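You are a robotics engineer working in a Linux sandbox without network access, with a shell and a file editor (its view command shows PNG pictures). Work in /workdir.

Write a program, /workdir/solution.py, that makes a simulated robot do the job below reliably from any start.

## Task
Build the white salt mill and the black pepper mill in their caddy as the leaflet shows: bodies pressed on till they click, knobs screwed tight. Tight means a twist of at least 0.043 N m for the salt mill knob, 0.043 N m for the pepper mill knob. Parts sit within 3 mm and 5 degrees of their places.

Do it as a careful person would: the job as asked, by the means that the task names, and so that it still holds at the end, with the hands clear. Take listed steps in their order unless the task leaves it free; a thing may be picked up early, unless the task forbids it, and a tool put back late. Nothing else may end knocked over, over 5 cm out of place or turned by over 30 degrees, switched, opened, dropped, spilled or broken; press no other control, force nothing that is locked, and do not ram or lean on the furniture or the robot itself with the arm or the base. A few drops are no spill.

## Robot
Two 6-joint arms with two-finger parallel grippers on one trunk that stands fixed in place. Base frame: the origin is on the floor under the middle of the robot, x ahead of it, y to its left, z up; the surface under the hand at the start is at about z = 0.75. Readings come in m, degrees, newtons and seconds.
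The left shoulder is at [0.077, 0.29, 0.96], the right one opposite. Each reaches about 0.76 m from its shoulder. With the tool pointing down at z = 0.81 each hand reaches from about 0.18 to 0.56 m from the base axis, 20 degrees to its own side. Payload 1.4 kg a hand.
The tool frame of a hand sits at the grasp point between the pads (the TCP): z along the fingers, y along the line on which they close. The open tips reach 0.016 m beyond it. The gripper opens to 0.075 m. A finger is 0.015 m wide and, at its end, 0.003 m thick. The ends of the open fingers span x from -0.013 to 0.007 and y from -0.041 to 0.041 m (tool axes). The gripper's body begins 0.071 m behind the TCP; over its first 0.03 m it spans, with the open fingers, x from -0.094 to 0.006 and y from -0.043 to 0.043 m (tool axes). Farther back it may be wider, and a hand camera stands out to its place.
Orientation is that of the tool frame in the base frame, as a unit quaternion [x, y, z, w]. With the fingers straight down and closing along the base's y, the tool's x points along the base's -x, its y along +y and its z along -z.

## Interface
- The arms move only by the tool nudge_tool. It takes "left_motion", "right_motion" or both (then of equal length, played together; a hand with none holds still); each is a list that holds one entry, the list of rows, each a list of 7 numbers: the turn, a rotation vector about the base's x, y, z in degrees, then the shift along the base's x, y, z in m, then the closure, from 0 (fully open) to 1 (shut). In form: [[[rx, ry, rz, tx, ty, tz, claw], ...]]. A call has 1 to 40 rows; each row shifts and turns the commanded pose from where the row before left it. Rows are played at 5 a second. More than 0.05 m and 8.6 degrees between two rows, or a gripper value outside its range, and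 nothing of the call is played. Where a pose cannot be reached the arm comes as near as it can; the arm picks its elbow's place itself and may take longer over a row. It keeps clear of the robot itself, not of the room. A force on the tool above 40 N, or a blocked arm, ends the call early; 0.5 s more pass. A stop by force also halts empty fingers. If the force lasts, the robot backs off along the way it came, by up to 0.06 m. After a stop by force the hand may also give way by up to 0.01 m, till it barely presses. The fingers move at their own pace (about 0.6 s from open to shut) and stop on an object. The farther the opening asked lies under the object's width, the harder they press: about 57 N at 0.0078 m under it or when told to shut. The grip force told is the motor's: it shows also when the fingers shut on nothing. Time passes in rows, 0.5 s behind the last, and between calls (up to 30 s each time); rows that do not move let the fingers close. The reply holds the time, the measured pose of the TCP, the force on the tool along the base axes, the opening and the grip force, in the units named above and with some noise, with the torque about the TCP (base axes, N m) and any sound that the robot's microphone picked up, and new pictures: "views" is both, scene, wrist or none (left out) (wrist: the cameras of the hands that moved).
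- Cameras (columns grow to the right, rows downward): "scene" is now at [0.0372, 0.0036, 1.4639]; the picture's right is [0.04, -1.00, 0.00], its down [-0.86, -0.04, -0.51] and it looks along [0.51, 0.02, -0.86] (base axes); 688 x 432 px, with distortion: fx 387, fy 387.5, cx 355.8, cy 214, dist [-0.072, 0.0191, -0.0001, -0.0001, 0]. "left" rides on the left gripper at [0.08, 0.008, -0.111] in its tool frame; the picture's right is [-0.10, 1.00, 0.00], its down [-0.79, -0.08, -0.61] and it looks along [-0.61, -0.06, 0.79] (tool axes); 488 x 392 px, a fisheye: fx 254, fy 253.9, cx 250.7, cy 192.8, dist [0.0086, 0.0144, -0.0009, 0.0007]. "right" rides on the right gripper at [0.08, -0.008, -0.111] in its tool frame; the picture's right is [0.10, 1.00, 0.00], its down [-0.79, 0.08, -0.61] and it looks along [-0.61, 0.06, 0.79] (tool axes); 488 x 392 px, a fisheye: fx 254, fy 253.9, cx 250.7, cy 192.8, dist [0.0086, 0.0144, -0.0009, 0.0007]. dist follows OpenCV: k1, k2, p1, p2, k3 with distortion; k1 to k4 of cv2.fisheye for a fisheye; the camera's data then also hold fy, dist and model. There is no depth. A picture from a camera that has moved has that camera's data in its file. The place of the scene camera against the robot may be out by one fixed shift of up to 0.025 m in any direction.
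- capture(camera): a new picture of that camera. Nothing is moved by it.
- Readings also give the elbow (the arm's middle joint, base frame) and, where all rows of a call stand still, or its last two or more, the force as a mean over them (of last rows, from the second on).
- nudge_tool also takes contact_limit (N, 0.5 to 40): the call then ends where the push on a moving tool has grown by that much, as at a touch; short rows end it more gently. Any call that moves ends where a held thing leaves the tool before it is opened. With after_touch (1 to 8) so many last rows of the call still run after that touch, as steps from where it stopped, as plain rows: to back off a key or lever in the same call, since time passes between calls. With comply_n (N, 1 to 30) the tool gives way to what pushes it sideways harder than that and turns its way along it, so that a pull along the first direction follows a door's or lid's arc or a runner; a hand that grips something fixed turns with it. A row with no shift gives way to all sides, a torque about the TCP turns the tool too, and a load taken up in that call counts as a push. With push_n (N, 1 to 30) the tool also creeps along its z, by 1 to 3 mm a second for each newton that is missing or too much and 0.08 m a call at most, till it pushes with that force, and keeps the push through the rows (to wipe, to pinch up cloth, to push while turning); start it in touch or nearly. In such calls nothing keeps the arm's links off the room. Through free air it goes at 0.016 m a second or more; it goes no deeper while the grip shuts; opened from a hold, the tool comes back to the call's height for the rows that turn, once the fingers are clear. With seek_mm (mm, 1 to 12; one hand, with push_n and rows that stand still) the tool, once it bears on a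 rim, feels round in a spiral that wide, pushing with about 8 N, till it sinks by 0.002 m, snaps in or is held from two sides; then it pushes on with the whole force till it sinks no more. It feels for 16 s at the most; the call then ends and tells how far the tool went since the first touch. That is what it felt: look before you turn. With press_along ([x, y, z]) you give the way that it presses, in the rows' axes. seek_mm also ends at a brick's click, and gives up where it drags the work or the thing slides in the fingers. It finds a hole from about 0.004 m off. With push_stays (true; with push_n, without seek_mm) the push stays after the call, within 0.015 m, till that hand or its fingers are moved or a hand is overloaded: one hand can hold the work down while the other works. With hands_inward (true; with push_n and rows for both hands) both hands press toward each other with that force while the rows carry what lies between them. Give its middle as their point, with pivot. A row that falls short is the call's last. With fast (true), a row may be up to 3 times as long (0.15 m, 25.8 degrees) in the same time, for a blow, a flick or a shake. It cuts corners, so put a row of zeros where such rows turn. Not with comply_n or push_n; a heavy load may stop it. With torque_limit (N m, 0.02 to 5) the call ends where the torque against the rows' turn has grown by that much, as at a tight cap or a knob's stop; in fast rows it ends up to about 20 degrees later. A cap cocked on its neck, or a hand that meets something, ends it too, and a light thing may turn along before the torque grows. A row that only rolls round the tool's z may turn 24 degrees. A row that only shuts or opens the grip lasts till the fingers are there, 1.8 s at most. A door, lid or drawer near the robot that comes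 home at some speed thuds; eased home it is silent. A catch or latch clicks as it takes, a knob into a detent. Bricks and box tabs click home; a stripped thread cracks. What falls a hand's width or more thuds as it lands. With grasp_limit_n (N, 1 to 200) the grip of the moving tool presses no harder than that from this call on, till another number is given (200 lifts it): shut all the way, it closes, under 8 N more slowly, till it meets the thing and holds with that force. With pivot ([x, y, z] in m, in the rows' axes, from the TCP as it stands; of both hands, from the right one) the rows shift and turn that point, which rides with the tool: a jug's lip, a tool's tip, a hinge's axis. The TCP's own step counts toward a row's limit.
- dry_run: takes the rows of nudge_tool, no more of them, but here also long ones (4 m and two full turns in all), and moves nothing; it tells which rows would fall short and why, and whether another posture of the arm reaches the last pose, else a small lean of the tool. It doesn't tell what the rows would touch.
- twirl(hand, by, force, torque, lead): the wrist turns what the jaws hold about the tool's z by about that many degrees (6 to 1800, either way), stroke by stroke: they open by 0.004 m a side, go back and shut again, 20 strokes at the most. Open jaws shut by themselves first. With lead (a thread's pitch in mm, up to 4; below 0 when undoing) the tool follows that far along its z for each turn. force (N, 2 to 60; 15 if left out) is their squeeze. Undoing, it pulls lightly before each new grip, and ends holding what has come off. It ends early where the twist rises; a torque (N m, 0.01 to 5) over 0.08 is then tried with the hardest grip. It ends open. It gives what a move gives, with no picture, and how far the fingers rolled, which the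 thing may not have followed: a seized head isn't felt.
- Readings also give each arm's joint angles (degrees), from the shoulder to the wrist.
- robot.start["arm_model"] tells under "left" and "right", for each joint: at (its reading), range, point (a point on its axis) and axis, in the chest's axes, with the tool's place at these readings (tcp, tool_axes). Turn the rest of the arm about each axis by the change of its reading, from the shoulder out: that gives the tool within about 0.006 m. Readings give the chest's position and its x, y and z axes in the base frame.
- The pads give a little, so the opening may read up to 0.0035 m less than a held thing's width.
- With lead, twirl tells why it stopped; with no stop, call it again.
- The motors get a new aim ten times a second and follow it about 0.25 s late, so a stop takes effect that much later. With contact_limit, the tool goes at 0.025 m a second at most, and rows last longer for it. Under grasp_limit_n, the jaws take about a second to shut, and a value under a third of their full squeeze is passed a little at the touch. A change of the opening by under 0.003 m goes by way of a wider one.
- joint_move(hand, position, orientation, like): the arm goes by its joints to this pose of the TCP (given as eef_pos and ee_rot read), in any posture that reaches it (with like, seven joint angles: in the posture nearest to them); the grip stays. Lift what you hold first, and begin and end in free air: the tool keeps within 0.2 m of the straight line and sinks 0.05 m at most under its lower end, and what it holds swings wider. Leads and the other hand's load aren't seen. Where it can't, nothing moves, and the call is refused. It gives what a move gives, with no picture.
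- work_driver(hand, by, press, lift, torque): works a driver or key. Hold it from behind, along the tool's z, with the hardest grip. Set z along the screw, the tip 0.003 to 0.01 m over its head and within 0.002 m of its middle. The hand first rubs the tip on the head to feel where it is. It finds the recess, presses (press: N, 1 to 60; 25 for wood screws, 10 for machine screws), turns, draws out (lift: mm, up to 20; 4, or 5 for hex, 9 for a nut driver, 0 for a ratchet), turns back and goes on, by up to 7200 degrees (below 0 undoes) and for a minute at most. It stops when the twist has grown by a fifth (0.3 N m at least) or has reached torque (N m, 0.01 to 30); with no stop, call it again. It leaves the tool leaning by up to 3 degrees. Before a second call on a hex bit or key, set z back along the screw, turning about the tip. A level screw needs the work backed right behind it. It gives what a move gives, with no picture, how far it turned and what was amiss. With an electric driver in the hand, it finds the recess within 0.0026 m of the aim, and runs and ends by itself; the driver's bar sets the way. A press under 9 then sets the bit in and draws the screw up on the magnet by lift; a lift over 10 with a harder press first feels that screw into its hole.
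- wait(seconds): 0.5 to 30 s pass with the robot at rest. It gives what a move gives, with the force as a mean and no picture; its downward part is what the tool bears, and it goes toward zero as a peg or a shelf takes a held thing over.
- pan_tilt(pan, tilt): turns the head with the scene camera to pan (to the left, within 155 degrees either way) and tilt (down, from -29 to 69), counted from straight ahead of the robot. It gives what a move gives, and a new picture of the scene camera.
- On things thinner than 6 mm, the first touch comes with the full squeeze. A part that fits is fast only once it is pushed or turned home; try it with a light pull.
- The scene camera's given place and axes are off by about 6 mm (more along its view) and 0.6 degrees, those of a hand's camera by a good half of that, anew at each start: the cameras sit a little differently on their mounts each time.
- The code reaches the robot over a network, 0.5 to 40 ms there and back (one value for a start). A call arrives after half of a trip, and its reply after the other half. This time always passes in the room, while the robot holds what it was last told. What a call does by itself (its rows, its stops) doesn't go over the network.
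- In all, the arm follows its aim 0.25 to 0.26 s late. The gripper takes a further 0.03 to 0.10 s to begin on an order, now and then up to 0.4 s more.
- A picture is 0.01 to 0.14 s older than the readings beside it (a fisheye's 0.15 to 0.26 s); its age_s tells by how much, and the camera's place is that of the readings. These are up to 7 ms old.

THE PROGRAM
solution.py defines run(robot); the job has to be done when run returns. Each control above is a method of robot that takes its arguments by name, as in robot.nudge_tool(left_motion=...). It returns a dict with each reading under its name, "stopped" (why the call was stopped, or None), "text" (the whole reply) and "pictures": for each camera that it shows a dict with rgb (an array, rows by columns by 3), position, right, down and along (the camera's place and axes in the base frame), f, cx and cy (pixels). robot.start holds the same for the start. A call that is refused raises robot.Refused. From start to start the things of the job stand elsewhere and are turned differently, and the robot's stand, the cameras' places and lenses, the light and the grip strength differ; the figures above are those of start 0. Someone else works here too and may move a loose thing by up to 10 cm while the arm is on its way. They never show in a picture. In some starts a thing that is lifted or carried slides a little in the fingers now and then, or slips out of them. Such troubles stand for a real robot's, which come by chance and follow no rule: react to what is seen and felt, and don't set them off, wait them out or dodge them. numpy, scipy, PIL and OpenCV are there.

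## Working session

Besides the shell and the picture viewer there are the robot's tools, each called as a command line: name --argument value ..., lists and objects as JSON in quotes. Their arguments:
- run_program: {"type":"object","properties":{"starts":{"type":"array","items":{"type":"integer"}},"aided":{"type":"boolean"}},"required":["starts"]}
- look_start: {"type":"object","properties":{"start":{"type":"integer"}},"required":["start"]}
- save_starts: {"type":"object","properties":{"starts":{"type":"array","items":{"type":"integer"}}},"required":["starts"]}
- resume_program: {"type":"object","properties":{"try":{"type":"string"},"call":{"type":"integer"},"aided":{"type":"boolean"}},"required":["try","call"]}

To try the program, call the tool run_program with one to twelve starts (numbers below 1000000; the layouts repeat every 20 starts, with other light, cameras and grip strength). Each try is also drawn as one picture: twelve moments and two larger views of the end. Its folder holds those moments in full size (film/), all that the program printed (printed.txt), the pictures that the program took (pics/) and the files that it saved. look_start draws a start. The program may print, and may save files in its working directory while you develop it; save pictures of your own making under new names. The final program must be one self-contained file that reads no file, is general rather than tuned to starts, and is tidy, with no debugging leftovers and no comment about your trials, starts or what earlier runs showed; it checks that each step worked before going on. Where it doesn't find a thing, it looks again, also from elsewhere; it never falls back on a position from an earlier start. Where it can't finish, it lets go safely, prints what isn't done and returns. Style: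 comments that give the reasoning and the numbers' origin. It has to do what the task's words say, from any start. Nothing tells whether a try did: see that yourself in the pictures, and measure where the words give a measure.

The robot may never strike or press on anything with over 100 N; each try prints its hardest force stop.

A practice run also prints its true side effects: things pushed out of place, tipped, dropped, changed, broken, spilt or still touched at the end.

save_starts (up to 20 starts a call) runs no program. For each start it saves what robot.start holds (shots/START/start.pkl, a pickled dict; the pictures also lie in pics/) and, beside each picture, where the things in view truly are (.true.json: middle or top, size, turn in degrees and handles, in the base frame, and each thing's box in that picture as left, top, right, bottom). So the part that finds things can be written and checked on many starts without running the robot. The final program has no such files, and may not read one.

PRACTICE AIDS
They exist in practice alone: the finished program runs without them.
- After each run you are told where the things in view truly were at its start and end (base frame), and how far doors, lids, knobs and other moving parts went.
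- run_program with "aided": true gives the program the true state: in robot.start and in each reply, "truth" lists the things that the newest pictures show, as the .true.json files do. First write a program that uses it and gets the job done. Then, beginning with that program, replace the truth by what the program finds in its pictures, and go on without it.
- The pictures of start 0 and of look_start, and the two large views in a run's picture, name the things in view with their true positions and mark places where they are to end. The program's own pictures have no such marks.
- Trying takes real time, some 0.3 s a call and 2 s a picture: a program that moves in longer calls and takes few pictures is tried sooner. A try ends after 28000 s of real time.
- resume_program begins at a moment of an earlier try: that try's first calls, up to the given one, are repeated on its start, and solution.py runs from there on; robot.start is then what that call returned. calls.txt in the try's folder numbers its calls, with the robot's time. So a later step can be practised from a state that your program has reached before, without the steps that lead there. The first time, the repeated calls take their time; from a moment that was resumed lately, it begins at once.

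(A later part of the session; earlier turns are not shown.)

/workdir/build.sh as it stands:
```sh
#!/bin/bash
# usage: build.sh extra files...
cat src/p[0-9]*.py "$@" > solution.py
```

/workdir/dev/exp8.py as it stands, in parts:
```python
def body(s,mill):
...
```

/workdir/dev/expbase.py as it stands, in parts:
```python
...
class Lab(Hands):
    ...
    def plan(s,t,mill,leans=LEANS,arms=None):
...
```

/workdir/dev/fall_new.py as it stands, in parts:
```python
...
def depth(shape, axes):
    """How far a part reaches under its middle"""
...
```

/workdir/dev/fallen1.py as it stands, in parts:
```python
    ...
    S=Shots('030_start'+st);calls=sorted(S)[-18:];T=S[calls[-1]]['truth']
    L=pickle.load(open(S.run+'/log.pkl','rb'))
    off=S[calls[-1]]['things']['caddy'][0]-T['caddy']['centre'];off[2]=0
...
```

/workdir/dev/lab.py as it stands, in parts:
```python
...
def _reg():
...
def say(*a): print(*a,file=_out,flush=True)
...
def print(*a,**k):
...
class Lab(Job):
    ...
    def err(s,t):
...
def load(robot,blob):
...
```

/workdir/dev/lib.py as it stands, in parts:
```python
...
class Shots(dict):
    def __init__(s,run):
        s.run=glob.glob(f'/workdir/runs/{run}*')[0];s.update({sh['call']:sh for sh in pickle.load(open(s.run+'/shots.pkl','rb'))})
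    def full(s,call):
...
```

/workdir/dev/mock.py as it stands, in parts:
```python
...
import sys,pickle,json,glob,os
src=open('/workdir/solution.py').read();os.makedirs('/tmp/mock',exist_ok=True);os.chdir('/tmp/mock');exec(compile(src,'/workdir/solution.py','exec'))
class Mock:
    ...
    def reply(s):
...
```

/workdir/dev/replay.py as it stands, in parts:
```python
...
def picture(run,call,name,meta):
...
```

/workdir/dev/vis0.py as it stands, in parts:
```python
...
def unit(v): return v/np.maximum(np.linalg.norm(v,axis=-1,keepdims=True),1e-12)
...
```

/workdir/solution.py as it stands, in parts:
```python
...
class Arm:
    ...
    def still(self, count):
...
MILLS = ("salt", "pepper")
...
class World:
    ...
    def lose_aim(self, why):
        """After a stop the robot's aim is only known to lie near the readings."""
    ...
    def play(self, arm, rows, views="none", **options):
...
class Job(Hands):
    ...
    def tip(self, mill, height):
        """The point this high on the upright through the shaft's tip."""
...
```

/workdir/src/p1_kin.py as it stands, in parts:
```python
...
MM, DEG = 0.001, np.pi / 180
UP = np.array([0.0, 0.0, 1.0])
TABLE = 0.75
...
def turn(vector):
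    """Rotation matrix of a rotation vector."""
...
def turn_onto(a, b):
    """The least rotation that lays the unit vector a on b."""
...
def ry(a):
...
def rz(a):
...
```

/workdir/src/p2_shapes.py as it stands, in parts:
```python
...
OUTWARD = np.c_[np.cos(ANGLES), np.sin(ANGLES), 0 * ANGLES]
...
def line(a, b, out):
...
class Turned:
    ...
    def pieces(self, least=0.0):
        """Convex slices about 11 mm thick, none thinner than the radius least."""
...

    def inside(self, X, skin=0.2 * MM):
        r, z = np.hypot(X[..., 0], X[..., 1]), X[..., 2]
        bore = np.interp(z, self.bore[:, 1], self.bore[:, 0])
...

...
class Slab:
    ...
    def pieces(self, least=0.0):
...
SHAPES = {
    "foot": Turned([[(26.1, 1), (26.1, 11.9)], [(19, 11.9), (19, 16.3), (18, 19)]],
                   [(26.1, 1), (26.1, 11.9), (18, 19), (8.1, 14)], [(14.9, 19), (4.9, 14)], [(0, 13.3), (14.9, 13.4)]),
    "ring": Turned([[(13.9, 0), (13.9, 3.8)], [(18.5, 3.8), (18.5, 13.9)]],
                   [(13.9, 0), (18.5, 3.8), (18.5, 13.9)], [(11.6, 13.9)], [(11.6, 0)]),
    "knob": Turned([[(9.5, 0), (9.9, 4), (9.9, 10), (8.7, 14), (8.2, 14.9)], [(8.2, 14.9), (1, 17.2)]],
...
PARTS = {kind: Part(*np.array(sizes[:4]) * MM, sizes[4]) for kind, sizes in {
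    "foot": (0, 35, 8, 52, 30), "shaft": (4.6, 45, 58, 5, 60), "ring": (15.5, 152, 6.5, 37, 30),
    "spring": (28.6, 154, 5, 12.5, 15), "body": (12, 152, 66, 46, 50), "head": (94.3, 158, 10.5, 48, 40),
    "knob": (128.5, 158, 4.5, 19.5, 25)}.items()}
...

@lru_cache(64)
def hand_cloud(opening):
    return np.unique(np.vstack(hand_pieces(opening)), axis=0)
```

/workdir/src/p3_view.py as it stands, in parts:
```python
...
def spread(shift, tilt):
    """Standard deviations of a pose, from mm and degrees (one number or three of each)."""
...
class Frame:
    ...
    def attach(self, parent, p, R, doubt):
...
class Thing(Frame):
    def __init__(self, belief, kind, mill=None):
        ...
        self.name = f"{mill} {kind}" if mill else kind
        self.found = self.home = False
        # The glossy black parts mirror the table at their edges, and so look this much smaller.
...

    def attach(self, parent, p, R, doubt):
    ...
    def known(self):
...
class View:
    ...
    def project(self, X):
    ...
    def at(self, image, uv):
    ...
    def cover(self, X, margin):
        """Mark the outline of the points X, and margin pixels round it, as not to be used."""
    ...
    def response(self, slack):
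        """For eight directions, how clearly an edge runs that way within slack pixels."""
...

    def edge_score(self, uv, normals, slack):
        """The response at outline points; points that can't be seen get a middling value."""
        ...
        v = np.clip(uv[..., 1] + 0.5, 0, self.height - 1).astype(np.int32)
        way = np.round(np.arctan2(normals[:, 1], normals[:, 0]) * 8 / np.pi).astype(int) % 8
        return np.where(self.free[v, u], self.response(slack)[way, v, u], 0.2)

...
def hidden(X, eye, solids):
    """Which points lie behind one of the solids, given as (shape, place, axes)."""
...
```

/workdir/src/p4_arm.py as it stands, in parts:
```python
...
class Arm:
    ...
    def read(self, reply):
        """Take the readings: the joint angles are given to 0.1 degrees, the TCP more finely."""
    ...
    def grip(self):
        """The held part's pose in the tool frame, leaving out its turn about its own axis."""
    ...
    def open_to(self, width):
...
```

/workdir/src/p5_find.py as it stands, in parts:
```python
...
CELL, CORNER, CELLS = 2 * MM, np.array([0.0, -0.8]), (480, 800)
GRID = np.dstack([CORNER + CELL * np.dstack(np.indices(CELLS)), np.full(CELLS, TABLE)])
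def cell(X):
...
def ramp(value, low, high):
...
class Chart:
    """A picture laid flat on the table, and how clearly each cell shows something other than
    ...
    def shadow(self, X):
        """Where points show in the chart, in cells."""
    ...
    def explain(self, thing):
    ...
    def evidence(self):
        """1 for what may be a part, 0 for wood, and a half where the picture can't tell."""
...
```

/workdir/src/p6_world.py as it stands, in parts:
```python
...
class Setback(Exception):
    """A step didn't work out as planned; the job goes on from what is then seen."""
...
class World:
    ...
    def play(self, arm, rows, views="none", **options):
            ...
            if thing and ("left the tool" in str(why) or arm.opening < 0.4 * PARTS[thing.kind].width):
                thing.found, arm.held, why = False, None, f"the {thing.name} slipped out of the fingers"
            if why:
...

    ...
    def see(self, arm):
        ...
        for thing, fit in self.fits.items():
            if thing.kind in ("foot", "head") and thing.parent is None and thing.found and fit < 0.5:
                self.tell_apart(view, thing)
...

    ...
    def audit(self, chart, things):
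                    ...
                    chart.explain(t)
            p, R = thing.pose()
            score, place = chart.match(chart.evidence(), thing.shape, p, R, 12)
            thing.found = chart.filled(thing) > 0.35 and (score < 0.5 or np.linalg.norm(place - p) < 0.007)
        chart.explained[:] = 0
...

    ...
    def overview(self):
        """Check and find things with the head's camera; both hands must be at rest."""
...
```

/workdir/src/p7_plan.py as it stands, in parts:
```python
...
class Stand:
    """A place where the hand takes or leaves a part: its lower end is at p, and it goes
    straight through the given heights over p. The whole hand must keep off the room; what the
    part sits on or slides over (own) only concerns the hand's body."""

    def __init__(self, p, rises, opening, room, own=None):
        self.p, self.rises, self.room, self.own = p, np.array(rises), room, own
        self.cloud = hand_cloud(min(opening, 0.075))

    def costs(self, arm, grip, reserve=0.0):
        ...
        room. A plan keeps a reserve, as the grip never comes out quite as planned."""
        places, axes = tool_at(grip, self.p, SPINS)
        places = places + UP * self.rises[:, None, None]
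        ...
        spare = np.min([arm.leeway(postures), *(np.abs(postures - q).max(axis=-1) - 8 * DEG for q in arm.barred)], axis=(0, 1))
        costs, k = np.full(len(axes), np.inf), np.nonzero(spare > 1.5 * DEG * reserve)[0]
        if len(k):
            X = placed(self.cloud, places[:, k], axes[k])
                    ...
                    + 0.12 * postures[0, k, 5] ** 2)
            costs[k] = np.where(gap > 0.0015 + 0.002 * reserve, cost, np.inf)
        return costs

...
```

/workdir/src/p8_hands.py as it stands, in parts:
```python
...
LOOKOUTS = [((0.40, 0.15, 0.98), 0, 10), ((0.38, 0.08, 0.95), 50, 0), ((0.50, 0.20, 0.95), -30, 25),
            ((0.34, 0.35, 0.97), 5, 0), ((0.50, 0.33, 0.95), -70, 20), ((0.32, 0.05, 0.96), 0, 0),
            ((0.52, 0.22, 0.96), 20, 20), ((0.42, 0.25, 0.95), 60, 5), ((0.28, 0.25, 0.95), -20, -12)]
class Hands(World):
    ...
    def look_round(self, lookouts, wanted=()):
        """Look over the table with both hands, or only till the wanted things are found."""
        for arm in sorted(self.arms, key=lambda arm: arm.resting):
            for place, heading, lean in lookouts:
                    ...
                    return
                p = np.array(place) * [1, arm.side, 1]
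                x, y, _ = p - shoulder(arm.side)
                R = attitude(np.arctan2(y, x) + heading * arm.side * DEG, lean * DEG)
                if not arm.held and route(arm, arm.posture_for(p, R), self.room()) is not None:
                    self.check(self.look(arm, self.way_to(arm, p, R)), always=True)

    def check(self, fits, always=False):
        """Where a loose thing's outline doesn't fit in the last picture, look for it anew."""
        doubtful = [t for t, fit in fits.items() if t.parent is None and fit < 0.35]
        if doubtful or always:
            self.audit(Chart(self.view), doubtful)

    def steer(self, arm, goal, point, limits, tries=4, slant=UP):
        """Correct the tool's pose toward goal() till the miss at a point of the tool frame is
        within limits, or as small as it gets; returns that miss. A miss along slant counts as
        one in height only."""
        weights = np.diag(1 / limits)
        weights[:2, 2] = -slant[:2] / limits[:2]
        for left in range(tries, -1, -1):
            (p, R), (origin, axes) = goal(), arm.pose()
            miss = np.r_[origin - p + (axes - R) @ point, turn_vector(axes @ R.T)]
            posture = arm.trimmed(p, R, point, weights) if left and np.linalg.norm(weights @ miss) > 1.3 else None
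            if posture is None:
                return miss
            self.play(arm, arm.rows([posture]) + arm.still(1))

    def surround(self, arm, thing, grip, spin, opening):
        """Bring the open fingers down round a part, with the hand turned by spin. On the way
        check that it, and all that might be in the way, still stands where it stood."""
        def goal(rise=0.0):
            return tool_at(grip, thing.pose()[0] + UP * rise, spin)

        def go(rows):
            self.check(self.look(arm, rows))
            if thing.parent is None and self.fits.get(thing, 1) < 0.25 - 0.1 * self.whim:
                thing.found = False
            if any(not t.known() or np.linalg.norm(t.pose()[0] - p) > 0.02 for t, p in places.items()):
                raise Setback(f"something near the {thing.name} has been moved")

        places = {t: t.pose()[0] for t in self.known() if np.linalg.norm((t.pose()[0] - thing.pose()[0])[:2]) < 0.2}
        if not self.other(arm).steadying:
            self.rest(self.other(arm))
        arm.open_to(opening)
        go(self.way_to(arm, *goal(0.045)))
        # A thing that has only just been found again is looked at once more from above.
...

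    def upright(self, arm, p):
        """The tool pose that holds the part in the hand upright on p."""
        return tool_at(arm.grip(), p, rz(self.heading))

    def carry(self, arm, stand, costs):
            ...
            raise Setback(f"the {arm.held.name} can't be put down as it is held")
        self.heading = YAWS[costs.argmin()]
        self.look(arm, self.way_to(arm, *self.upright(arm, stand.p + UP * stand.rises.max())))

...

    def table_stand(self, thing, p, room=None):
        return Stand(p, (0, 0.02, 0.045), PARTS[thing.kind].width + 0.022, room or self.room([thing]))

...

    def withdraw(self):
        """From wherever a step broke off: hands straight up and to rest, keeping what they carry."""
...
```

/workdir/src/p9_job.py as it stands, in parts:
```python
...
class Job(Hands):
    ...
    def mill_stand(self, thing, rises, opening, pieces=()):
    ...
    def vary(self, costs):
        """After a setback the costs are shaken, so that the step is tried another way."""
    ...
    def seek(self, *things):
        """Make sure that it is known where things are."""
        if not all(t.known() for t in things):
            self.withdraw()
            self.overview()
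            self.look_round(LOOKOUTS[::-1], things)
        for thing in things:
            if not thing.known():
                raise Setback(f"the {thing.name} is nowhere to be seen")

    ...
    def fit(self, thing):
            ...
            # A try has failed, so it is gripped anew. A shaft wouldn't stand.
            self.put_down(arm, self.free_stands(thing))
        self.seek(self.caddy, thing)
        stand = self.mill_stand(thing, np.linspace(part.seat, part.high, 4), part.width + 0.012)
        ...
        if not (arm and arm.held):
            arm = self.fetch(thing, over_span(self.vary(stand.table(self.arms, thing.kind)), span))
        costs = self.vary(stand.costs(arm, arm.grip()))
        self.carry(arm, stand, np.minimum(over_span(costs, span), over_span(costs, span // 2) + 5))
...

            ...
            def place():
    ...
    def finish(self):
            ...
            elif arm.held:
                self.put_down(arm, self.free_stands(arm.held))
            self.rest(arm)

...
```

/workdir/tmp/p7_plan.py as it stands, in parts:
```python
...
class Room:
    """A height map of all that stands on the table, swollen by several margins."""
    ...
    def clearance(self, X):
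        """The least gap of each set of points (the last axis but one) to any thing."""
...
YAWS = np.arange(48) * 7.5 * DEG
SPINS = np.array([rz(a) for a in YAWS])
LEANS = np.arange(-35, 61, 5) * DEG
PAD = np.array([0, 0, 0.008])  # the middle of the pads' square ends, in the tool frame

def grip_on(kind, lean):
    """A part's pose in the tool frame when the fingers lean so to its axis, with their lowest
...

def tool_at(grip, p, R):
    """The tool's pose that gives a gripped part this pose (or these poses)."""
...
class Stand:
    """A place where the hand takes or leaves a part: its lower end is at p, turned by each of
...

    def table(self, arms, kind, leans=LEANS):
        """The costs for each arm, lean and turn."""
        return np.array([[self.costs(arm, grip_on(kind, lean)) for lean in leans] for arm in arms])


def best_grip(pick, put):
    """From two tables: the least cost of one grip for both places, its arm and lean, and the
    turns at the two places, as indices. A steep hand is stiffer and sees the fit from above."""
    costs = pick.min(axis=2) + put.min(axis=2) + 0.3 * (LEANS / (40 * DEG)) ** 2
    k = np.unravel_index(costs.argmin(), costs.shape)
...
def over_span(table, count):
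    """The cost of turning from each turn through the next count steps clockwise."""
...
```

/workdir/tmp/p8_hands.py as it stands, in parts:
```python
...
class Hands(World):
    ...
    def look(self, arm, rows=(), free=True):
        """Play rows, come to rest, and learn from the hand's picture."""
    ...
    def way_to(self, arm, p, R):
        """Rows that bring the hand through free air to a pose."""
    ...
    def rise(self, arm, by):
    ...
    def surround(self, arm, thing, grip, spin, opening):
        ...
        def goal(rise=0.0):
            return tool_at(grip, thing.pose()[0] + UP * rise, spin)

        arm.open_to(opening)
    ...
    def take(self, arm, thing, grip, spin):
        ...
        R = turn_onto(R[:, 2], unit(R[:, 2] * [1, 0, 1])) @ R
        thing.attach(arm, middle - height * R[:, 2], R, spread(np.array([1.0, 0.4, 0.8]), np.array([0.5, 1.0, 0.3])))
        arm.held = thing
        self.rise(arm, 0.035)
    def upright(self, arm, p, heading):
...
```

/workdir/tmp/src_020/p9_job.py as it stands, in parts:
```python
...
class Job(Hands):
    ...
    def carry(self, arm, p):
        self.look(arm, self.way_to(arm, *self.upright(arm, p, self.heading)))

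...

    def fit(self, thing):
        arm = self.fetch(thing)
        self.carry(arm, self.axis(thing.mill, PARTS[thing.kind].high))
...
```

```bash
cd /workdir; export OMP_NUM_THREADS=1; python3 - <<'E'
import re
def sub(f,a,b,n=1):
    s=open('src/'+f).read();assert s.count(a)==n,(f,a,s.count(a));open('src/'+f,'w').write(s.replace(a,b))
# shapes
sub('p2_shapes.py','''    def inside(self, X, skin=0.2 * MM):
        r, z = np.hypot''','''    def depth(self, axes):
        """How far the part reaches under its middle when its axis points so."""
        r, z = self.profile.T
        return (np.hypot(axes[..., :1], axes[..., 1:2]) * r - axes[..., 2:] * (z - self.height / 2)).max(axis=-1)

    def on_its_side(self):
        """The part's axes when it lies on its side, for twelve directions."""
        R = min((ry(a * DEG) for a in range(80, 100)), key=lambda R: self.depth(R[:, 2]))
        return [rz(a * DEG) @ R for a in range(0, 360, 30)]

    def inside(self, X, skin=0.2 * MM):
        r, z = np.hypot''')
sub('p3_view.py','self.found = self.home = False','self.found = self.home = self.fallen = False')
sub('p3_view.py','def edge_score(self, uv, normals, slack):','def edge_score(self, uv, normals, slack, unseen=0.2):')
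sub('p3_view.py','np.arctan2(normals[:, 1], normals[:, 0]) * 8','np.arctan2(normals[..., 1], normals[..., 0]) * 8')
sub('p3_view.py','self.response(slack)[way, v, u], 0.2)','self.response(slack)[way, v, u], unseen)')
open('src/p5_find.py','a').write('''

@lru_cache
def aspects(shape):
    """The edges that an eye 0.3 m off sees from every 6 degrees round a part's y axis: 70 rows of
    place (from the part's middle) and direction each, and how long they are in all."""
    middle, sets = UP * shape.height / 2, []
    for R in (ry(a * DEG) for a in range(0, 181, 6)):
        eye = middle + 0.3 * R[:, 2]
        rows = shape.edges(eye)
        rows = rows[~hidden(rows[:, :3], eye, [(shape, 0 * UP, np.eye(3))]), :6] - [*middle, 0, 0, 0]
        sets.append(rows[np.unique(np.floor(rows[:, :3] @ R[:, :2] / (1.5 * MM)), axis=0, return_index=True)[1]])
    lengths = np.array([len(rows) for rows in sets])
    return np.array([rows[np.linspace(0, len(rows) - 1, 70).astype(int)] for rows in sets]), lengths / lengths.mean()


class Hunt:
    """The search for a fallen part in several pictures. It may lie any way up and lean on other
    things, so its middle and the direction of its axis are both free."""

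    def __init__(self, charts, shape, known, rng):
        self.charts, self.shape, self.rng, self.evidence = charts, shape, rng, []
        for chart in charts:
            chart.explained[:] = 0
            for thing in known:
                chart.explain(thing)
                # The part may lie on a slab, so a slab's edges stay in the picture.
                for X in thing.pieces() if thing.mill else ():
                    chart.view.cover(X, 1)
            chart.view.responses.clear()
            self.evidence.append(chart.evidence()[200:-200, 200:-200] - 0.5)

    def colours(self, k, X):
        cells = cell(self.charts[k].shadow(X) * CELL + CORNER)
        return self.evidence[k][cells[..., 0], cells[..., 1]]

    def spots(self, places):
        """Those places on the table over which two pictures or more show something."""
        X = places + UP * min(self.shape.radius, 0.01)
        return places[np.sum([self.colours(k, X) for k in range(len(self.charts))], axis=0) > 0.6]

    def merits(self, middles, axes, slack):
        """How well poses suit the pictures' edges and colours. Chance edges score about 0.3."""
        (rows, lengths), total, count = aspects(self.shape), np.zeros(len(axes)), np.full(len(axes), 0.5)
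        for k, chart in enumerate(self.charts):
            view = chart.view
            seen = view.at(view.free, view.project(middles)) > 0
            if seen.any():
                sight, z = unit(view.p - middles[seen]), axes[seen]
                y = unit(np.cross(z, sight))
                pose = middles[seen], np.stack([np.cross(y, z), y, z], axis=-1)
                aspect = np.round(np.arccos(np.clip((sight * z).sum(axis=1), -1, 1)) / (6 * DEG)).astype(int)
                X, along = rows[aspect, :, :3], rows[aspect, :, 3:]
                uv, on = (view.project(placed(Y, *pose)).reshape(len(z), -1, 2) for Y in (X, X + MM * along))
                edges = view.edge_score(uv, (on - uv)[..., ::-1] * [-1, 1], slack, 0.3).mean(axis=1) - 0.3
                total[seen] += edges * lengths[aspect] + 0.6 * self.colours(k, placed(X * [0.6, 0.6, 0.9], *pose)).mean(axis=1)
                count += seen
        # A part rests on the table, or on something low.
        gap = middles[:, 2] - self.shape.depth(axes) - TABLE
        return total / count - 2 * np.abs(gap) - 20 * np.maximum(-gap - 0.002, 0)

    def best(self, places, count):
        """Try many poses that cover one of the places, and then, ever more finely, round the best
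        of them and round the best of each direction. Returns the merit, middle and axis."""
        shape, rng = self.shape, self.rng
        # A third stand upright; of the rest, half lie the flatter the more slender the part is.
        flat = rng.choice([1, 1.5 * shape.radius / shape.height, 1e4], count)
        axes = unit(rng.standard_normal((count, 3)) * np.c_[np.ones((count, 2)), flat])
        middles = places[rng.integers(len(places), size=count)]
        middles[:, :2] += axes[:, :2] * rng.uniform(-0.5, 0.5, (count, 1)) * shape.height
        middles[:, 2] += shape.depth(axes) + rng.exponential(0.003, count)
        for slack, kept in ((4, 150), (4, 90), (2, 45), (2, 24), (1, 12), (1, 6), (1, 0)):
            merits = self.merits(middles, axes, slack)
            order = np.argsort(-merits)
            if not kept:
                return merits[order[0]], middles[order[0]], axes[order[0]]
            leaders = np.sort(np.unique(np.round(axes[order] * 2.5), axis=0, return_index=True)[1])
            best = np.r_[order[:kept], order[leaders[:kept // 3]]]
            k, stride = rng.choice(best, 1200), slack * MM * rng.uniform(0.2, 1.3, (1200, 1))
            swing = 1.5 * stride / max(shape.height / 2, shape.radius)
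            middles = np.vstack([middles[best], middles[k] + stride * rng.standard_normal((1200, 3))])
            axes = np.vstack([axes[best], unit(axes[k] + swing * rng.standard_normal((1200, 3)))])
''')
sub('p6_world.py','thing.found, arm.held, why = False, None, f"the {thing.name} slipped out of the fingers"',
 'thing.found, thing.fallen, arm.held, why = False, True, None, f"the {thing.name} slipped out of the fingers"')
sub('p6_world.py','and thing.found and fit < 0.5:','and thing.found and not thing.fallen and fit < 0.5:')
# plan
sub('p7_plan.py','''PAD = np''','''ANY_LEAN = np.arange(-145, 146, 5) * DEG  # for fallen parts
PAD = np''')
sub('p7_plan.py','''def tool_at(''','''def grip_on_fallen(kind, lean):
    """As grip_on, but the fingers' corners also keep 3.5 mm off the table when the part lies on
    its top or on its side. They still pass its axis by 4 mm."""
    p, axes = grip_on(kind, lean)
    c, s = abs(np.cos(lean)), abs(np.sin(lean))
    over = (PAD - p) @ axes[:, 2] + 0.0065 * c + 0.0068 * s + 0.0035 - SHAPES[kind].height
    past = 0.0065 * s + 0.0068 * c - max(PARTS[kind].width / 2 - 0.0035, 0.004)
    return p + axes @ [max(past, 0) * np.sign(lean) * (s > 0.5), 0, max(over, 0) * (abs(lean) > 90 * DEG)], axes


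def tool_at(''')
sub('p7_plan.py','''its lower end is at p, and it goes
    straight through the given heights over p. The whole hand must keep off the room; what the
    part sits on or slides over (own) only concerns the hand's body."""

    def __init__(self, p, rises, opening, room, own=None):
        self.p, self.rises, self.room, self.own = p, np.array(rises), room, own''','''its lower end is at p, its axes are R, and
    it goes straight through the given heights over p. The whole hand must keep off the room; what
    the part sits on or slides over (own) only concerns the hand's body."""

    def __init__(self, p, rises, opening, room, own=None, R=np.eye(3)):
        self.p, self.R, self.rises, self.room, self.own = p, R, np.array(rises), room, own''')
sub('p7_plan.py','tool_at(grip, self.p, SPINS)','tool_at(grip, self.p, self.R @ SPINS)')
sub('p7_plan.py','''        costs, k = np.full(len(axes), np.inf), np.nonzero(spare > 1.5 * DEG * reserve)[0]
''','''        # The fingers must close on a level line.
        costs, k = np.full(len(axes), np.inf), np.nonzero((spare > 1.5 * DEG * reserve) & (np.abs(axes[:, 2, 1]) < 0.2 - 0.07 * reserve))[0]
''')
sub('p7_plan.py','''    def table(self, arms, kind, leans=LEANS):
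        """The costs for each arm, lean and turn."""
        return np.array([[self.costs(arm, grip_on(kind, lean), 1.0) for lean in leans] for arm in arms])''',
'''    def table(self, arms, kind, leans=LEANS, grip=grip_on):
        """The costs for each arm, lean and turn."""
        return np.array([[self.costs(arm, grip(kind, lean), 1.0) for lean in leans] for arm in arms])''')
sub('p7_plan.py','def best_grip(pick, put):','def best_grip(pick, put, leans=LEANS):')
sub('p7_plan.py','put.min(axis=2) + 0.3 * (LEANS /','put.min(axis=2) + 0.3 * (leans /')
# hands
sub('p8_hands.py','''        """Look over the table with both hands, or only till the wanted things are found."""
        for arm''','''        """Look over the table with both hands, or only till the wanted things are found. Returns
        the pictures."""
        views = []
        for arm''')
sub('p8_hands.py','''                    return
                p = np.array(place)''','''                    return views
                p = np.array(place)''')
sub('p8_hands.py','''self.way_to(arm, p, R)), always=True)
''','''self.way_to(arm, p, R)), always=True)
                    views.append(self.view)
        return views

    def look_at(self, p):
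        """Three near, slanting pictures of a place on the table, from different sides."""
        leans, views = np.array([15, 25, 35]) * DEG, []
        costs = Stand(p + UP * 0.06, [0], 0.075, self.room()).table(self.arms, "head", leans) - leans[:, None]
        for _ in range(3):
            hand, lean, first = np.unravel_index(costs.argmin(), costs.shape)
            if np.isfinite(costs.min()):
                arm = self.arms[hand]
                arm.open_to(0.075)
                self.look(arm, self.way_to(arm, *tool_at(grip_on("head", leans[lean]), p + UP * 0.06, SPINS[first])))
                views.append(self.view)
                costs += 3 * ramp(np.cos(YAWS - YAWS[first]), 0.2, 1)
        return views

    def hunt(self, thing):
        """Find out where and how a part has fallen: first from above the whole table, then from near."""
        def settle_on(views, places, count):
            hunt = Hunt([Chart(view) for view in views], thing.shape, [t for t in self.known() if t is not thing], self.rng)
            merit, middle, axis = hunt.best(places(hunt), count)
            self.lay(thing, middle, axis)
            return merit, np.r_[middle[:2], middle[2] - thing.shape.depth(axis)]

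        def anywhere(hunt):
            places = GRID[::2, ::2].reshape(-1, 3)
            tops = Room(self.clutter, [t for t in self.known() if not t.mill]).levels[::2, ::2, 0].ravel()
            slabs = (tops > 0) & (self.clutter[::2, ::2].ravel() == 0)
            return np.vstack([hunt.spots(places[tops == 0]), np.c_[places[slabs, :2], tops[slabs]][::4], places[:1]])

        merit, p = settle_on(self.look_round(LOOKOUTS if self.whim > 0.5 else LOOKOUTS[:4]), anywhere, 12000)
        if merit < 0.25:
            thing.found = False
        elif thing.kind != "shaft" and len(views := self.look_at(p * [1, 1, 0] + UP * TABLE)) > 1:
            settle_on(views, lambda hunt: p + OUTWARD * 0.003, 4000)

    def lay(self, thing, middle, axis):
        """Believe a part to lie so. Where it stands nearly upright on the table, it stands quite so."""
        thing.fallen = axis[2] < np.cos(12 * DEG) or middle[2] - thing.shape.height / 2 > TABLE + 0.005
        if thing.fallen:
            R = rz(np.arctan2(axis[1], axis[0])) @ ry(np.arccos(axis[2]))
            thing.attach(None, middle - axis * thing.shape.height / 2, R, spread(3, 3))
        else:
            thing.attach(None, [*middle[:2], TABLE], np.eye(3), spread(np.array([3, 3, 0.5]), 0))
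''')
sub('p8_hands.py','''            return tool_at(grip, thing.pose()[0] + UP * rise, spin)
''','''            p, R = thing.pose()
            return tool_at(grip, p + UP * rise, turn_onto(spin[:, 2], R[:, 2]) @ spin if thing.fallen else spin)
''')
sub('p8_hands.py','''        thing.attach(arm, middle - height * R[:, 2], R, spread(np.array([1.0, 0.4, 0.8]), np.array([0.5, 1.0, 0.3])))
''','''        doubt = spread(np.array([1.0, 0.4, 0.8]), np.array([0.5, 1.0, 0.3])) * (1 + 1.5 * thing.fallen)
        thing.attach(arm, middle - height * R[:, 2], R, doubt)
''')
sub('p8_hands.py','''    def upright(self, arm, p):
        """The tool pose that holds the part in the hand upright on p."""
        return tool_at(arm.grip(), p, rz(self.heading))''','''    def holding(self, arm, p):
        """The tool pose that holds the part in the hand on p, the way that it is to be left."""
        return tool_at(arm.grip(), p, self.tilt @ rz(self.heading))''')
sub('p8_hands.py','self.heading = YAWS[costs.argmin()]','self.tilt, self.heading = stand.R, YAWS[costs.argmin()]')
for f in('p8_hands.py','p9_job.py'):
    s=open('src/'+f).read();open('src/'+f,'w').write(s.replace('self.upright(','self.holding('))
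s=open('src/p8_hands.py').read();a=s.index('    def table_stand');b=s.index('    def withdraw')
s=s[:a]+'''    def table_stand(self, thing, p, R=np.eye(3), room=None):
        return Stand(p, (0, 0.02, 0.045), PARTS[thing.kind].width + 0.022, room or self.room([thing]), R=R)

    def free_stands(self, thing, turns=(np.eye(3),)):
        """Free places on the table for a part with any of these axes, the handiest for both hands first."""
        room, shape = self.room([thing]), thing.shape
        places = np.array([(x, y, TABLE) for x in np.arange(0.3, 0.56, 0.035) for y in np.arange(-0.28, 0.29, 0.035)])
        places = places[room.clearance(places[:, None] + OUTWARD[::8] * 0.03 + UP * 0.003) >= 0.022]
        places = sorted(places, key=lambda p: np.hypot(p[0] - 0.36, p[1] - 0.2 * thing.pose()[0][1]))
        poses = [(p + UP * shape.depth(R[:, 2]) - R[:, 2] * shape.height / 2, R)
                 for p in places[:16:1 if len(turns) == 1 else 4] for R in turns]
        return [self.table_stand(thing, p, R, room) for p, R in poses if room.clearance(placed(shape.cloud, p, R)) > 0.01]

    def put_down(self, arm, stands):
        """Set the held part down at the easiest of some stands."""
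        thing = arm.held
        if not stands:
            raise Setback(f"no free place for the {thing.name}")
        stand, costs = min(((stand, stand.costs(arm, arm.grip())) for stand in stands), key=lambda pair: pair[1].min())
        self.carry(arm, stand, costs)
        self.lower(arm, stand.p + UP * 0.006)
        self.lower(arm, stand.p - UP * 0.002, touch=True)
        # On its side it may roll.
        thing.fallen = stand.R[2, 2] < 0.5
        doubt = spread(3, 4) if thing.fallen else spread(np.array([1.5, 1.5, 0]), 0)
        thing.attach(None, [*thing.pose()[0][:2], stand.p[2]], stand.R, doubt)
        self.let_go(arm, 0.02)
        self.rise(arm, 0.045)

    def set_aside(self, arm):
        """Set the held part down upright, or on its side if the grip doesn't allow that."""
        stands = [stand for stand in self.free_stands(arm.held) if np.isfinite(stand.costs(arm, arm.grip()).min())]
        self.put_down(arm, stands or self.free_stands(arm.held, arm.held.shape.on_its_side()))

'''+s[b:]
open('src/p8_hands.py','w').write(s)
sub('p9_job.py','''        if not all(t.known() for t in things):
            self.withdraw()
            self.overview()
            self.look_round(LOOKOUTS[::-1], things)
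        for thing in things:
''','''        if missing := [t for t in things if not t.known() and not t.fallen]:
            self.withdraw()
            self.overview()
            self.look_round(LOOKOUTS[::-1], missing)
        for thing in things:
            if thing.mill and not thing.home and (not thing.known() or thing.fallen and thing.parent is None):
                self.hunt(thing)
''')
sub('p9_job.py','''    def fit(self, thing):
''','''    def pick_up(self, thing, mill):
        """Stand a fallen part up on the table. A shaft wouldn't stand, so it stays in the hand for
        the stand at its mill, and that arm is returned. Near the table a hand can tilt a part by
        about 100 degrees, and not every way; so it may first be laid on its side at a handier place."""
        def table(stand):
            return stand.table(self.arms, thing.kind, ANY_LEAN, grip_on_fallen)

        for _ in range(3):
            if not thing.fallen:
                return None
            here = self.table_stand(thing, *thing.pose())
            pick = self.vary(table(here))
            ends = {stand: table(stand) for stand in ([mill] if thing.kind == "shaft" else self.free_stands(thing)[::2])}
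            plans = [(*best_grip(pick, put, ANY_LEAN), stand) for stand, put in ends.items()]
            for stand in self.free_stands(thing, thing.shape.on_its_side()) if min(plan[0] for plan in plans) > 5 else ():
                between = table(stand)
                cost, *plan = best_grip(pick, between, ANY_LEAN)
                plans.append((cost + min(best_grip(between, put, ANY_LEAN)[0] for put in ends.values()), *plan, stand))
            cost, hand, lean, first, stand = min(plans, key=lambda plan: plan[0])
            if np.isinf(cost):
                raise Setback(f"no grip picks the {thing.name} up")
            self.take(self.arms[hand], thing, grip_on_fallen(thing.kind, ANY_LEAN[lean]), here.R @ SPINS[first])
            if stand is mill:
                return self.arms[hand]
            self.put_down(self.arms[hand], [stand])
        raise Setback(f"the {thing.name} doesn't get upright")

    def fit(self, thing):
''')
sub('p9_job.py','''            self.put_down(arm, self.free_stands(thing))
''','''            self.set_aside(arm)
''')
sub('p9_job.py','''                self.put_down(arm, self.free_stands(arm.held))
''','''                self.set_aside(arm)
''')
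sub('p9_job.py','''            arm = self.fetch(thing, over_span(self.vary(stand.table(self.arms, thing.kind)), span))
''','''            arm = self.pick_up(thing, stand) or self.fetch(thing, over_span(self.vary(stand.table(self.arms, thing.kind)), span))
''')
E
cat > dev/fallen2.py <<'E'
# planner feasibility on the landed poses of run 030
import sys,pickle,glob
src=open('/workdir/tmp/dev_solution.py').read();import os;os.makedirs('/tmp/mock',exist_ok=True);os.chdir('/tmp/mock');exec(compile(src,'sol','exec'))
_reg()
import types
class U(pickle.Unpickler):
    def find_class(s,m,n): return globals()[n] if n in globals() and not m.startswith('numpy') else super().find_class(m,n)
F={}
for f in glob.glob('/workdir/tmp/fallen_*.pkl'): F.update(pickle.load(open(f,'rb')))
class Stop(Exception): pass
for st in sys.argv[1:]:
    run=f'/workdir/runs/030_start{st}';L=pickle.load(open(run+'/log.pkl','rb'));SH=pickle.load(open(run+'/shots.pkl','rb'))
    class R: start=L[0]
    for n,t in SH[-1]['truth'].items():
        if t['tilt']<10 or (st,n) not in F: continue
        s=Job(R);first=SH[8]['things']
        # all else stands where it stood when this one was dropped, or (if it fell before) is left out
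        order=['foot','shaft','ring','spring','body','head','knob'];kind=n.split()[-1]
        for u in s.things:
            u.found=False
            if u.name in first and (not u.mill or order.index(u.kind)>=order.index(kind)): u.attach(None,*first[u.name],np.zeros(6))
        th=next(u for u in s.things if u.name==n);m,a=F[st,n]
        if abs(np.arccos(a[2])/DEG-t['tilt'])>60: a=-a
        s.lay(th,m,a)
        log=[]
        def take(arm,thing,grip,spin):
            p,A=tool_at(grip,thing.pose()[0],spin);log.append('%s Lu %.0f hand %.0f'%(arm.name,-np.arctan2(grip[1][0,2],-grip[1][2,2])/DEG,np.arccos(-A[2,2])/DEG*-np.sign(A[2,0])))
        def put_down(arm,stands):
            z=stands[0];th.fallen=z.R[2,2]<.5;th.attach(None,z.p,z.R,np.zeros(6));log.append('-> side' if th.fallen else '-> up')
        s.take,s.put_down=take,put_down;part=PARTS[kind];t0=time.time()
        try: s.pick_up(th,s.mill_stand(th,np.linspace(part.seat,part.high,4),part.width+.012))
        except Setback as e: log.append('FAIL '+str(e))
        print(st,n,t['tilt'],(m*1000).round(),*log,'%.0fs'%(time.time()-t0),flush=True)
E
cat src/p[0-9]*.py dev/lab.py > tmp/dev_solution.py
(python3 dev/fallen2.py 120 121 122 > tmp/fa.txt 2>&1 &  python3 dev/fallen2.py 123 124 125 126 > tmp/fb.txt 2>&1; wait); cat tmp/fa.txt tmp/fb.txt | cut -c1-170
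```

```text
120 salt shaft 17 [621. 114. 819.] left Lu 50 hand 35 0s
120 salt head 180 [457. 307. 768.] left Lu -140 hand 48 -> side right Lu -45 hand 54 -> up 7s
120 pepper shaft 91 [548.  17. 773.] right Lu -40 hand 50 0s
120 salt body 91 [354. 153. 775.] left Lu -60 hand 33 -> up 2s
121 salt foot 17 [450. -60. 767.] left Lu 15 hand 27 -> up 2s
121 salt head 35 [ 559. -158.  774.] right Lu -25 hand 15 -> up 2s
121 pepper shaft 21 [ 606. -226.  819.] right Lu 45 hand 25 0s
121 pepper ring 180 [464. -97. 757.] right Lu 140 hand -40 -> side left Lu -40 hand 50 -> up 6s
121 salt body 91 [452. 108. 776.] left Lu -45 hand 45 -> up 2s
121 pepper body 91 [ 669. -489.  776.] right Lu -35 hand 53 -> up 2s
122 salt shaft 86 [511.  63. 764.] FAIL no grip picks the salt shaft up 2s
122 salt head 180 [389.  -7. 767.] right Lu -135 hand 46 -> side left Lu -45 hand 54 -> up 7s
122 pepper head 156 [ 544. -122.  771.] FAIL no grip picks the pepper head up 4s
122 salt body 91 [373. 297. 774.] left Lu -65 hand 27 -> up 1s
122 pepper body 91 [291. -55. 774.] right Lu -60 hand 31 -> up 2s
123 salt shaft 94 [419. -78. 757.] FAIL no grip picks the salt shaft up 1s
123 pepper shaft 82 [ 519. -194.  768.] right Lu 110 hand 27 -> side left Lu 65 hand -29 2s
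123 pepper ring 47 [ 463. -258.  767.] FAIL no grip picks the pepper ring up 4s
123 pepper head 180 [456.  73. 767.] left Lu -135 hand 48 -> side right Lu -45 hand 54 -> up 7s
123 pepper body 91 [ 438. -314.  775.] right Lu -45 hand 46 -> up 2s
123 pepper knob 88 [ 514. -303.  764.] FAIL no grip picks the pepper knob up 4s
124 salt head 180 [663.  90. 767.] left Lu -130 hand 49 -> side right Lu -45 hand 54 -> up 6s
124 pepper shaft 91 [305. -58. 771.] FAIL no grip picks the pepper shaft up 2s
124 pepper head 180 [ 490. -209.  767.] right Lu -135 hand 47 -> side left Lu -45 hand 54 -> up 6s
124 salt body 91 [460. 324. 775.] left Lu -45 hand 47 -> up 2s
125 pepper shaft 89 [545. -28. 764.] right Lu -40 hand 47 0s
125 pepper ring 29 [ 537. -155.  762.] FAIL no grip picks the pepper ring up 3s
125 pepper head 180 [ 454. -192.  767.] left Lu -135 hand 43 -> side right Lu -45 hand 54 -> up 7s
125 salt body 91 [366. 125. 775.] left Lu -110 hand -20 -> side right Lu -45 hand 47 -> up 5s
126 salt shaft 94 [475.  38. 757.] left Lu -45 hand 50 0s
126 pepper head 180 [ 682. -133.  766.] right Lu -135 hand 50 -> side left Lu -45 hand 54 -> up 6s
126 salt body 96 [479. 130. 788.] right Lu -35 hand 58 -> up 2s
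```

```bash
cd /workdir; export OMP_NUM_THREADS=1; python3 - <<'E'
def sub(f,a,b,n=1):
    s=open('src/'+f).read();assert s.count(a)==n,(f,a,s.count(a));open('src/'+f,'w').write(s.replace(a,b))
sub('p2_shapes.py','''        R = min((ry(a * DEG) for a in range(80, 100)), key=lambda R: self.depth(R[:, 2]))
        return [rz(a * DEG) @ R for a in range(0, 360, 30)]''','''        # A slender part lies on its wide lower end and its tip.
        slope = (self.radius - self.profile[-1, 0]) / self.height * (self.height > 3 * self.radius)
        return [rz(a * DEG) @ ry(90 * DEG + slope) for a in range(0, 360, 30)]''')
sub('p7_plan.py','costs[k] = np.where(gap > 0.0015 + 0.002 * reserve, cost, np.inf)','costs[k] = np.where((gap > 0.0015 + 0.002 * reserve) & (X[0, ..., 2].min(axis=-1) > TABLE), cost, np.inf)')
E
cat > dev/exp19.py <<'E'

class Exp(Lab):
  """drop parts from the carry and recover them"""
  KINDS=('shaft','head','body','ring','knob');dropped=();done=();n=0
  def left_to_do(s):
    if not s.ready: return super().left_to_do()[:1]
    return [('fit the '+t.name,s.fit,t) for k in('foot',)*('shaft' in s.KINDS)+s.KINDS for t in s.parts if t.kind==k and not t.home and t not in s.done and (k in('head','body') or t.mill==s.one or k=='ring')]
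  @property
  def one(s): return MILLS[int(abs(s.robot.start['left_eef_pos'][0])*1e4)%2]
  def report(s,e):
    super().report(e)
    if 'Trying' in e:
      s.n+=1
      if s.n>=4:
        t=s.left_to_do()[0][2];say('GIVEN UP',t.name);print('GIVEN UP',t.name);s.done+=(t,);s.n=0
        for a in s.arms:
          if a.held: a.held.found=False;s.let_go(a)
  def fit(s,t):
    super().fit(t);s.n=0
  def fetch(s,t,put):
    if t in s.dropped and t.kind!='shaft':
      s.look_at(t.pose()[0]) if 0 else None
      u=s.truth[t.name];say('RESULT',t.name,'tilt',u['tilt'],'age',s.calls-u['call'],'err',s.err(t));print('RESULT',t.name,'tilt',u['tilt']);s.done+=(t,);raise Done()
    return super().fetch(t,put)
  def fit(s,t):
    try: super().fit(t)
    except Done: pass
    s.n=0
  def carry(s,arm,stand,costs):
    t=arm.held
    if t in s.dropped or t.kind not in s.KINDS or stand.own is None: return super().carry(arm,stand,costs)
    rng=np.random.default_rng(int(s.reply['time']*10))
    s.tilt,s.heading=stand.R,YAWS[costs.argmin()]
    rows=s.way_to(arm,*s.holding(arm,stand.p+UP*stand.rises.max()));k=int(rng.uniform(.15,.5)*len(rows));rows=rows[:k+2]
    arm.open_to(arm.opening+.008)
    for row in rows[k:]: row[6]=arm.closure
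    say('DROP',t.name,'row',k,'z %.0f'%((t.pose()[0][2]-.75+sum(r[5] for r in rows[:k]))*1000))
    arm.held=None;t.found=False;t.fallen=True;s.dropped+=(t,);s.watch=None
    s.play(arm,rows+arm.still(2));s.lose_aim('dropped on purpose')
  def hunt(s,t):
    say('hunt',t.name,s.calls);t0=time.process_time();super().hunt(t);say(' hunted cpu %.0f'%(time.process_time()-t0),t.found)
  def lay(s,t,m,a):
    super().lay(t,m,a);u=s.truth.get(t.name)
    say('LAY',s.calls,t.name,m*1000,'tilt %.0f'%(np.arccos(a[2])/DEG),'az %.0f'%(np.arctan2(a[1],a[0])/DEG),'| true',u and (u['tilt'],u['yaw']-90,s.calls-u['call']),u and (m-u['centre'])*1000)
  def put_down(s,arm,stands):
    t=arm.held;super().put_down(arm,stands);u=s.truth[t.name];say('PUT',t.name,'meant %.0f'%(np.arccos(t.R[2,2])/DEG),'true',u['tilt'],s.calls-u['call'],s.err(t))
class Done(Exception): pass
_best=Hunt.best
def _b(s,p,c):
    r=_best(s,p,c);say('  merit %.2f of %d places, %d views'%(r[0],len(p),len(s.charts)));return r
Hunt.best=_b
E
./build.sh dev/lab.py dev/exp19.py; python3 -c "import ast;ast.parse(open('solution.py').read())"; python3 -m pyflakes solution.py 2>&1 | head
```

```text
python3.13: No module named pyflakes
```

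run_program --starts '[127,148]' --aided true

```text
start 127: the program ran to its end; ended at 1037 s after 349 calls; force stops 0; side effects: none; picture: runs/031_start127/film.png
truly, at the start (base frame, m): mill caddy middle [0.435, 0.024, 0.759], turned 154.0 degrees; salt mill foot middle [0.365, 0.205, 0.759], turned -130.0 degrees; salt grinder shaft middle [0.611, -0.01, 0.819], turned -88.0 degrees; salt grinder ring middle [0.446, 0.179, 0.757], turned 157.0 degrees; mill spring middle [0.518, 0.161, 0.758], turned 105.0 degrees; salt mill head middle [0.529, 0.394, 0.767], turned 151.0 degrees; pepper mill foot middle [0.643, -0.268, 0.759], turned -56.0 degrees; pepper grinder shaft middle [0.612, -0.07, 0.819], turned -88.0 degrees; pepper grinder ring middle [0.445, -0.133, 0.757], turned 162.0 degrees; mill spring middle [0.322, -0.089, 0.758], turned -82.0 degrees; pepper mill head middle [0.503, -0.23, 0.767], turned -175.0 degrees; salt mill body middle [0.614, 0.177, 0.794], turned 153.0 degrees; salt mill knob middle [0.387, 0.394, 0.758], turned 165.0 degrees; pepper mill body middle [0.587, -0.148, 0.794], turned 1.0 degrees; pepper mill knob middle [0.406, -0.298, 0.758], turned 75.0 degrees; shaft holder middle [0.612, -0.04, 0.756], turned -88.0 degrees
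truly, at the end (base frame, m): mill caddy middle [0.435, 0.024, 0.759], turned 154.0 degrees; salt mill foot middle [0.365, 0.205, 0.759], turned -130.0 degrees; salt grinder shaft middle [0.611, -0.01, 0.819], turned -88.0 degrees; salt grinder ring middle [0.46, 0.174, 0.757], turned 161.0 degrees; mill spring middle [0.512, 0.173, 0.758], turned 90.0 degrees; salt mill head middle [0.435, 0.221, 0.767], turned 145.0 degrees; pepper mill foot middle [0.396, 0.039, 0.77], turned -7.0 degrees; pepper grinder shaft middle [0.395, 0.039, 0.832], turned 151.0 degrees; pepper grinder ring middle [0.467, -0.046, 0.767], turned 108.0 degrees; mill spring middle [0.322, -0.089, 0.758], turned -82.0 degrees; pepper mill head middle [0.509, -0.202, 0.767], turned -174.0 degrees; salt mill body middle [0.519, 0.104, 0.794], turned 157.0 degrees; salt mill knob middle [0.387, 0.394, 0.758], turned 165.0 degrees; pepper mill body middle [0.343, -0.246, 0.794], turned -126.0 degrees; pepper mill knob middle [0.53, -0.291, 0.758], turned 67.0 degrees; juicer jug middle [0.504, -0.523, 0.78], turned -174.0 degrees
SETBACK 32 Trying to fit the pepper shaft: dropped on purpose.
SETBACK 73 Trying to fit the salt head: dropped on purpose.
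RESULT salt head tilt 0
SETBACK 100 Trying to fit the pepper head: dropped on purpose.
RESULT pepper head tilt 0
SETBACK 125 Trying to fit the salt body: dropped on purpose.
RESULT salt body tilt 0
SETBACK 175 Trying to fit the pepper body: dropped on purpose.
RESULT pepper body tilt 0
SETBACK 213 Trying to fit the salt ring: dropped on purpose.
RESULT salt ring tilt 0
SETBACK 241 Trying to fit the pepper ring: dropped on purpose.
SETBACK 260 Trying to fit the pepper ring: no grip picks the pepper ring up.
SETBACK 288 Trying to fit the pepper ring: no grip picks the pepper ring up.
SETBACK 317 Trying to fit the pepper ring: no grip picks the pepper ring up.
GIVEN UP pepper ring
SETBACK 328 Trying to fit the pepper knob: dropped on purpose.
RESULT pepper knob tilt 0
Both mills are built, and their knobs are tight.

start 148: the program ran to its end; ended at 1442 s after 474 calls; force stops 0; side effects: none; picture: runs/031_start148/film.png
truly, at the start (base frame, m): mill caddy middle [0.536, -0.157, 0.759], turned -11.0 degrees; salt mill foot middle [0.575, 0.33, 0.759], turned -126.0 degrees; salt grinder shaft middle [0.57, 0.025, 0.819], turned -79.0 degrees; salt grinder ring middle [0.576, 0.202, 0.757], turned -155.0 degrees; mill spring middle [0.358, 0.056, 0.758], turned -174.0 degrees; salt mill head middle [0.643, 0.119, 0.767], turned 172.0 degrees; pepper mill foot middle [0.46, 0.029, 0.759], turned 110.0 degrees; pepper grinder shaft middle [0.582, -0.034, 0.819], turned -79.0 degrees; pepper grinder ring middle [0.413, -0.35, 0.757], turned 2.0 degrees; mill spring middle [0.653, -0.328, 0.758], turned 12.0 degrees; pepper mill head middle [0.554, -0.288, 0.767], turned 146.0 degrees; salt mill body middle [0.357, 0.174, 0.794],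 turned 19.0 degrees; salt mill knob middle [0.353, 0.234, 0.758], turned 171.0 degrees; pepper mill body middle [0.543, 0.119, 0.794], turned 166.0 degrees; shaft holder middle [0.576, -0.005, 0.756], turned -79.0 degrees
truly, at the end (base frame, m): mill caddy middle [0.536, -0.157, 0.759], turned -11.0 degrees; salt mill foot middle [0.575, 0.33, 0.759], turned -126.0 degrees; salt grinder shaft middle [0.57, 0.025, 0.819], turned -78.0 degrees; salt grinder ring middle [0.588, 0.175, 0.757], turned -158.0 degrees; mill spring middle [0.358, 0.056, 0.758], turned -174.0 degrees; salt mill head middle [0.308, 0.078, 0.767], turned 49.0 degrees; pepper mill foot middle [0.578, -0.162, 0.77], turned 86.0 degrees; pepper grinder shaft middle [0.469, -0.101, 0.764], turned -46.0 degrees; pepper grinder ring middle [0.469, -0.358, 0.757], turned 3.0 degrees; mill spring middle [0.653, -0.328, 0.758], turned 12.0 degrees; pepper mill head middle [0.49, -0.408, 0.767], turned 139.0 degrees; salt mill body middle [0.327, -0.069, 0.794], turned -94.0 degrees; salt mill knob middle [0.35, 0.234, 0.758], turned 172.0 degrees; pepper mill body middle [0.394, 0.138, 0.794], turned -135.0 degrees; pepper mill knob middle [0.742, -0.239, 0.758], turned 25.0 degrees
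SETBACK 32 Trying to fit the pepper shaft: dropped on purpose.
SETBACK 48 Trying to fit the pepper shaft: no grip picks the pepper shaft up.
SETBACK 70 Trying to fit the pepper shaft: no grip picks the pepper shaft up.
SETBACK 92 Trying to fit the pepper shaft: no grip picks the pepper shaft up.
GIVEN UP pepper shaft
SETBACK 112 Trying to fit the salt head: dropped on purpose.
SETBACK 147 Trying to fit the salt head: something near the salt head has been moved.
SETBACK 179 Trying to fit the salt head: the salt head slipped out of the fingers.
SETBACK 209 Trying to fit the salt head: something near the salt head has been moved.
GIVEN UP salt head
SETBACK 221 Trying to fit the pepper head: dropped on purpose.
RESULT pepper head tilt 0
SETBACK 247 Trying to fit the salt body: dropped on purpose.
RESULT salt body tilt 0
SETBACK 296 Trying to fit the pepper body: dropped on purpose.
RESULT pepper body tilt 0
SETBACK 334 Trying to fit the salt ring: dropped on purpose.
SETBACK 337 Trying to fit the salt ring: a pose was out of reach.
RESULT salt ring tilt 0
SETBACK 372 Trying to fit the pepper ring: dropped on purpose.
RESULT pepper ring tilt 0
SETBACK 398 Trying to fit the pepper knob: dropped on purpose.
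SETBACK 424 Trying to fit the pepper knob: stopped in row 2 (right hand): the held thing left the tool; the commanded pose is now the measured one.
SETBACK 450 Trying to fit the pepper knob: no grip picks the pepper knob up.
SETBACK 472 Trying to fit the pepper knob: no grip picks the pepper knob up.
GIVEN UP pepper knob
Both mills are built, and their knobs are tight.
```

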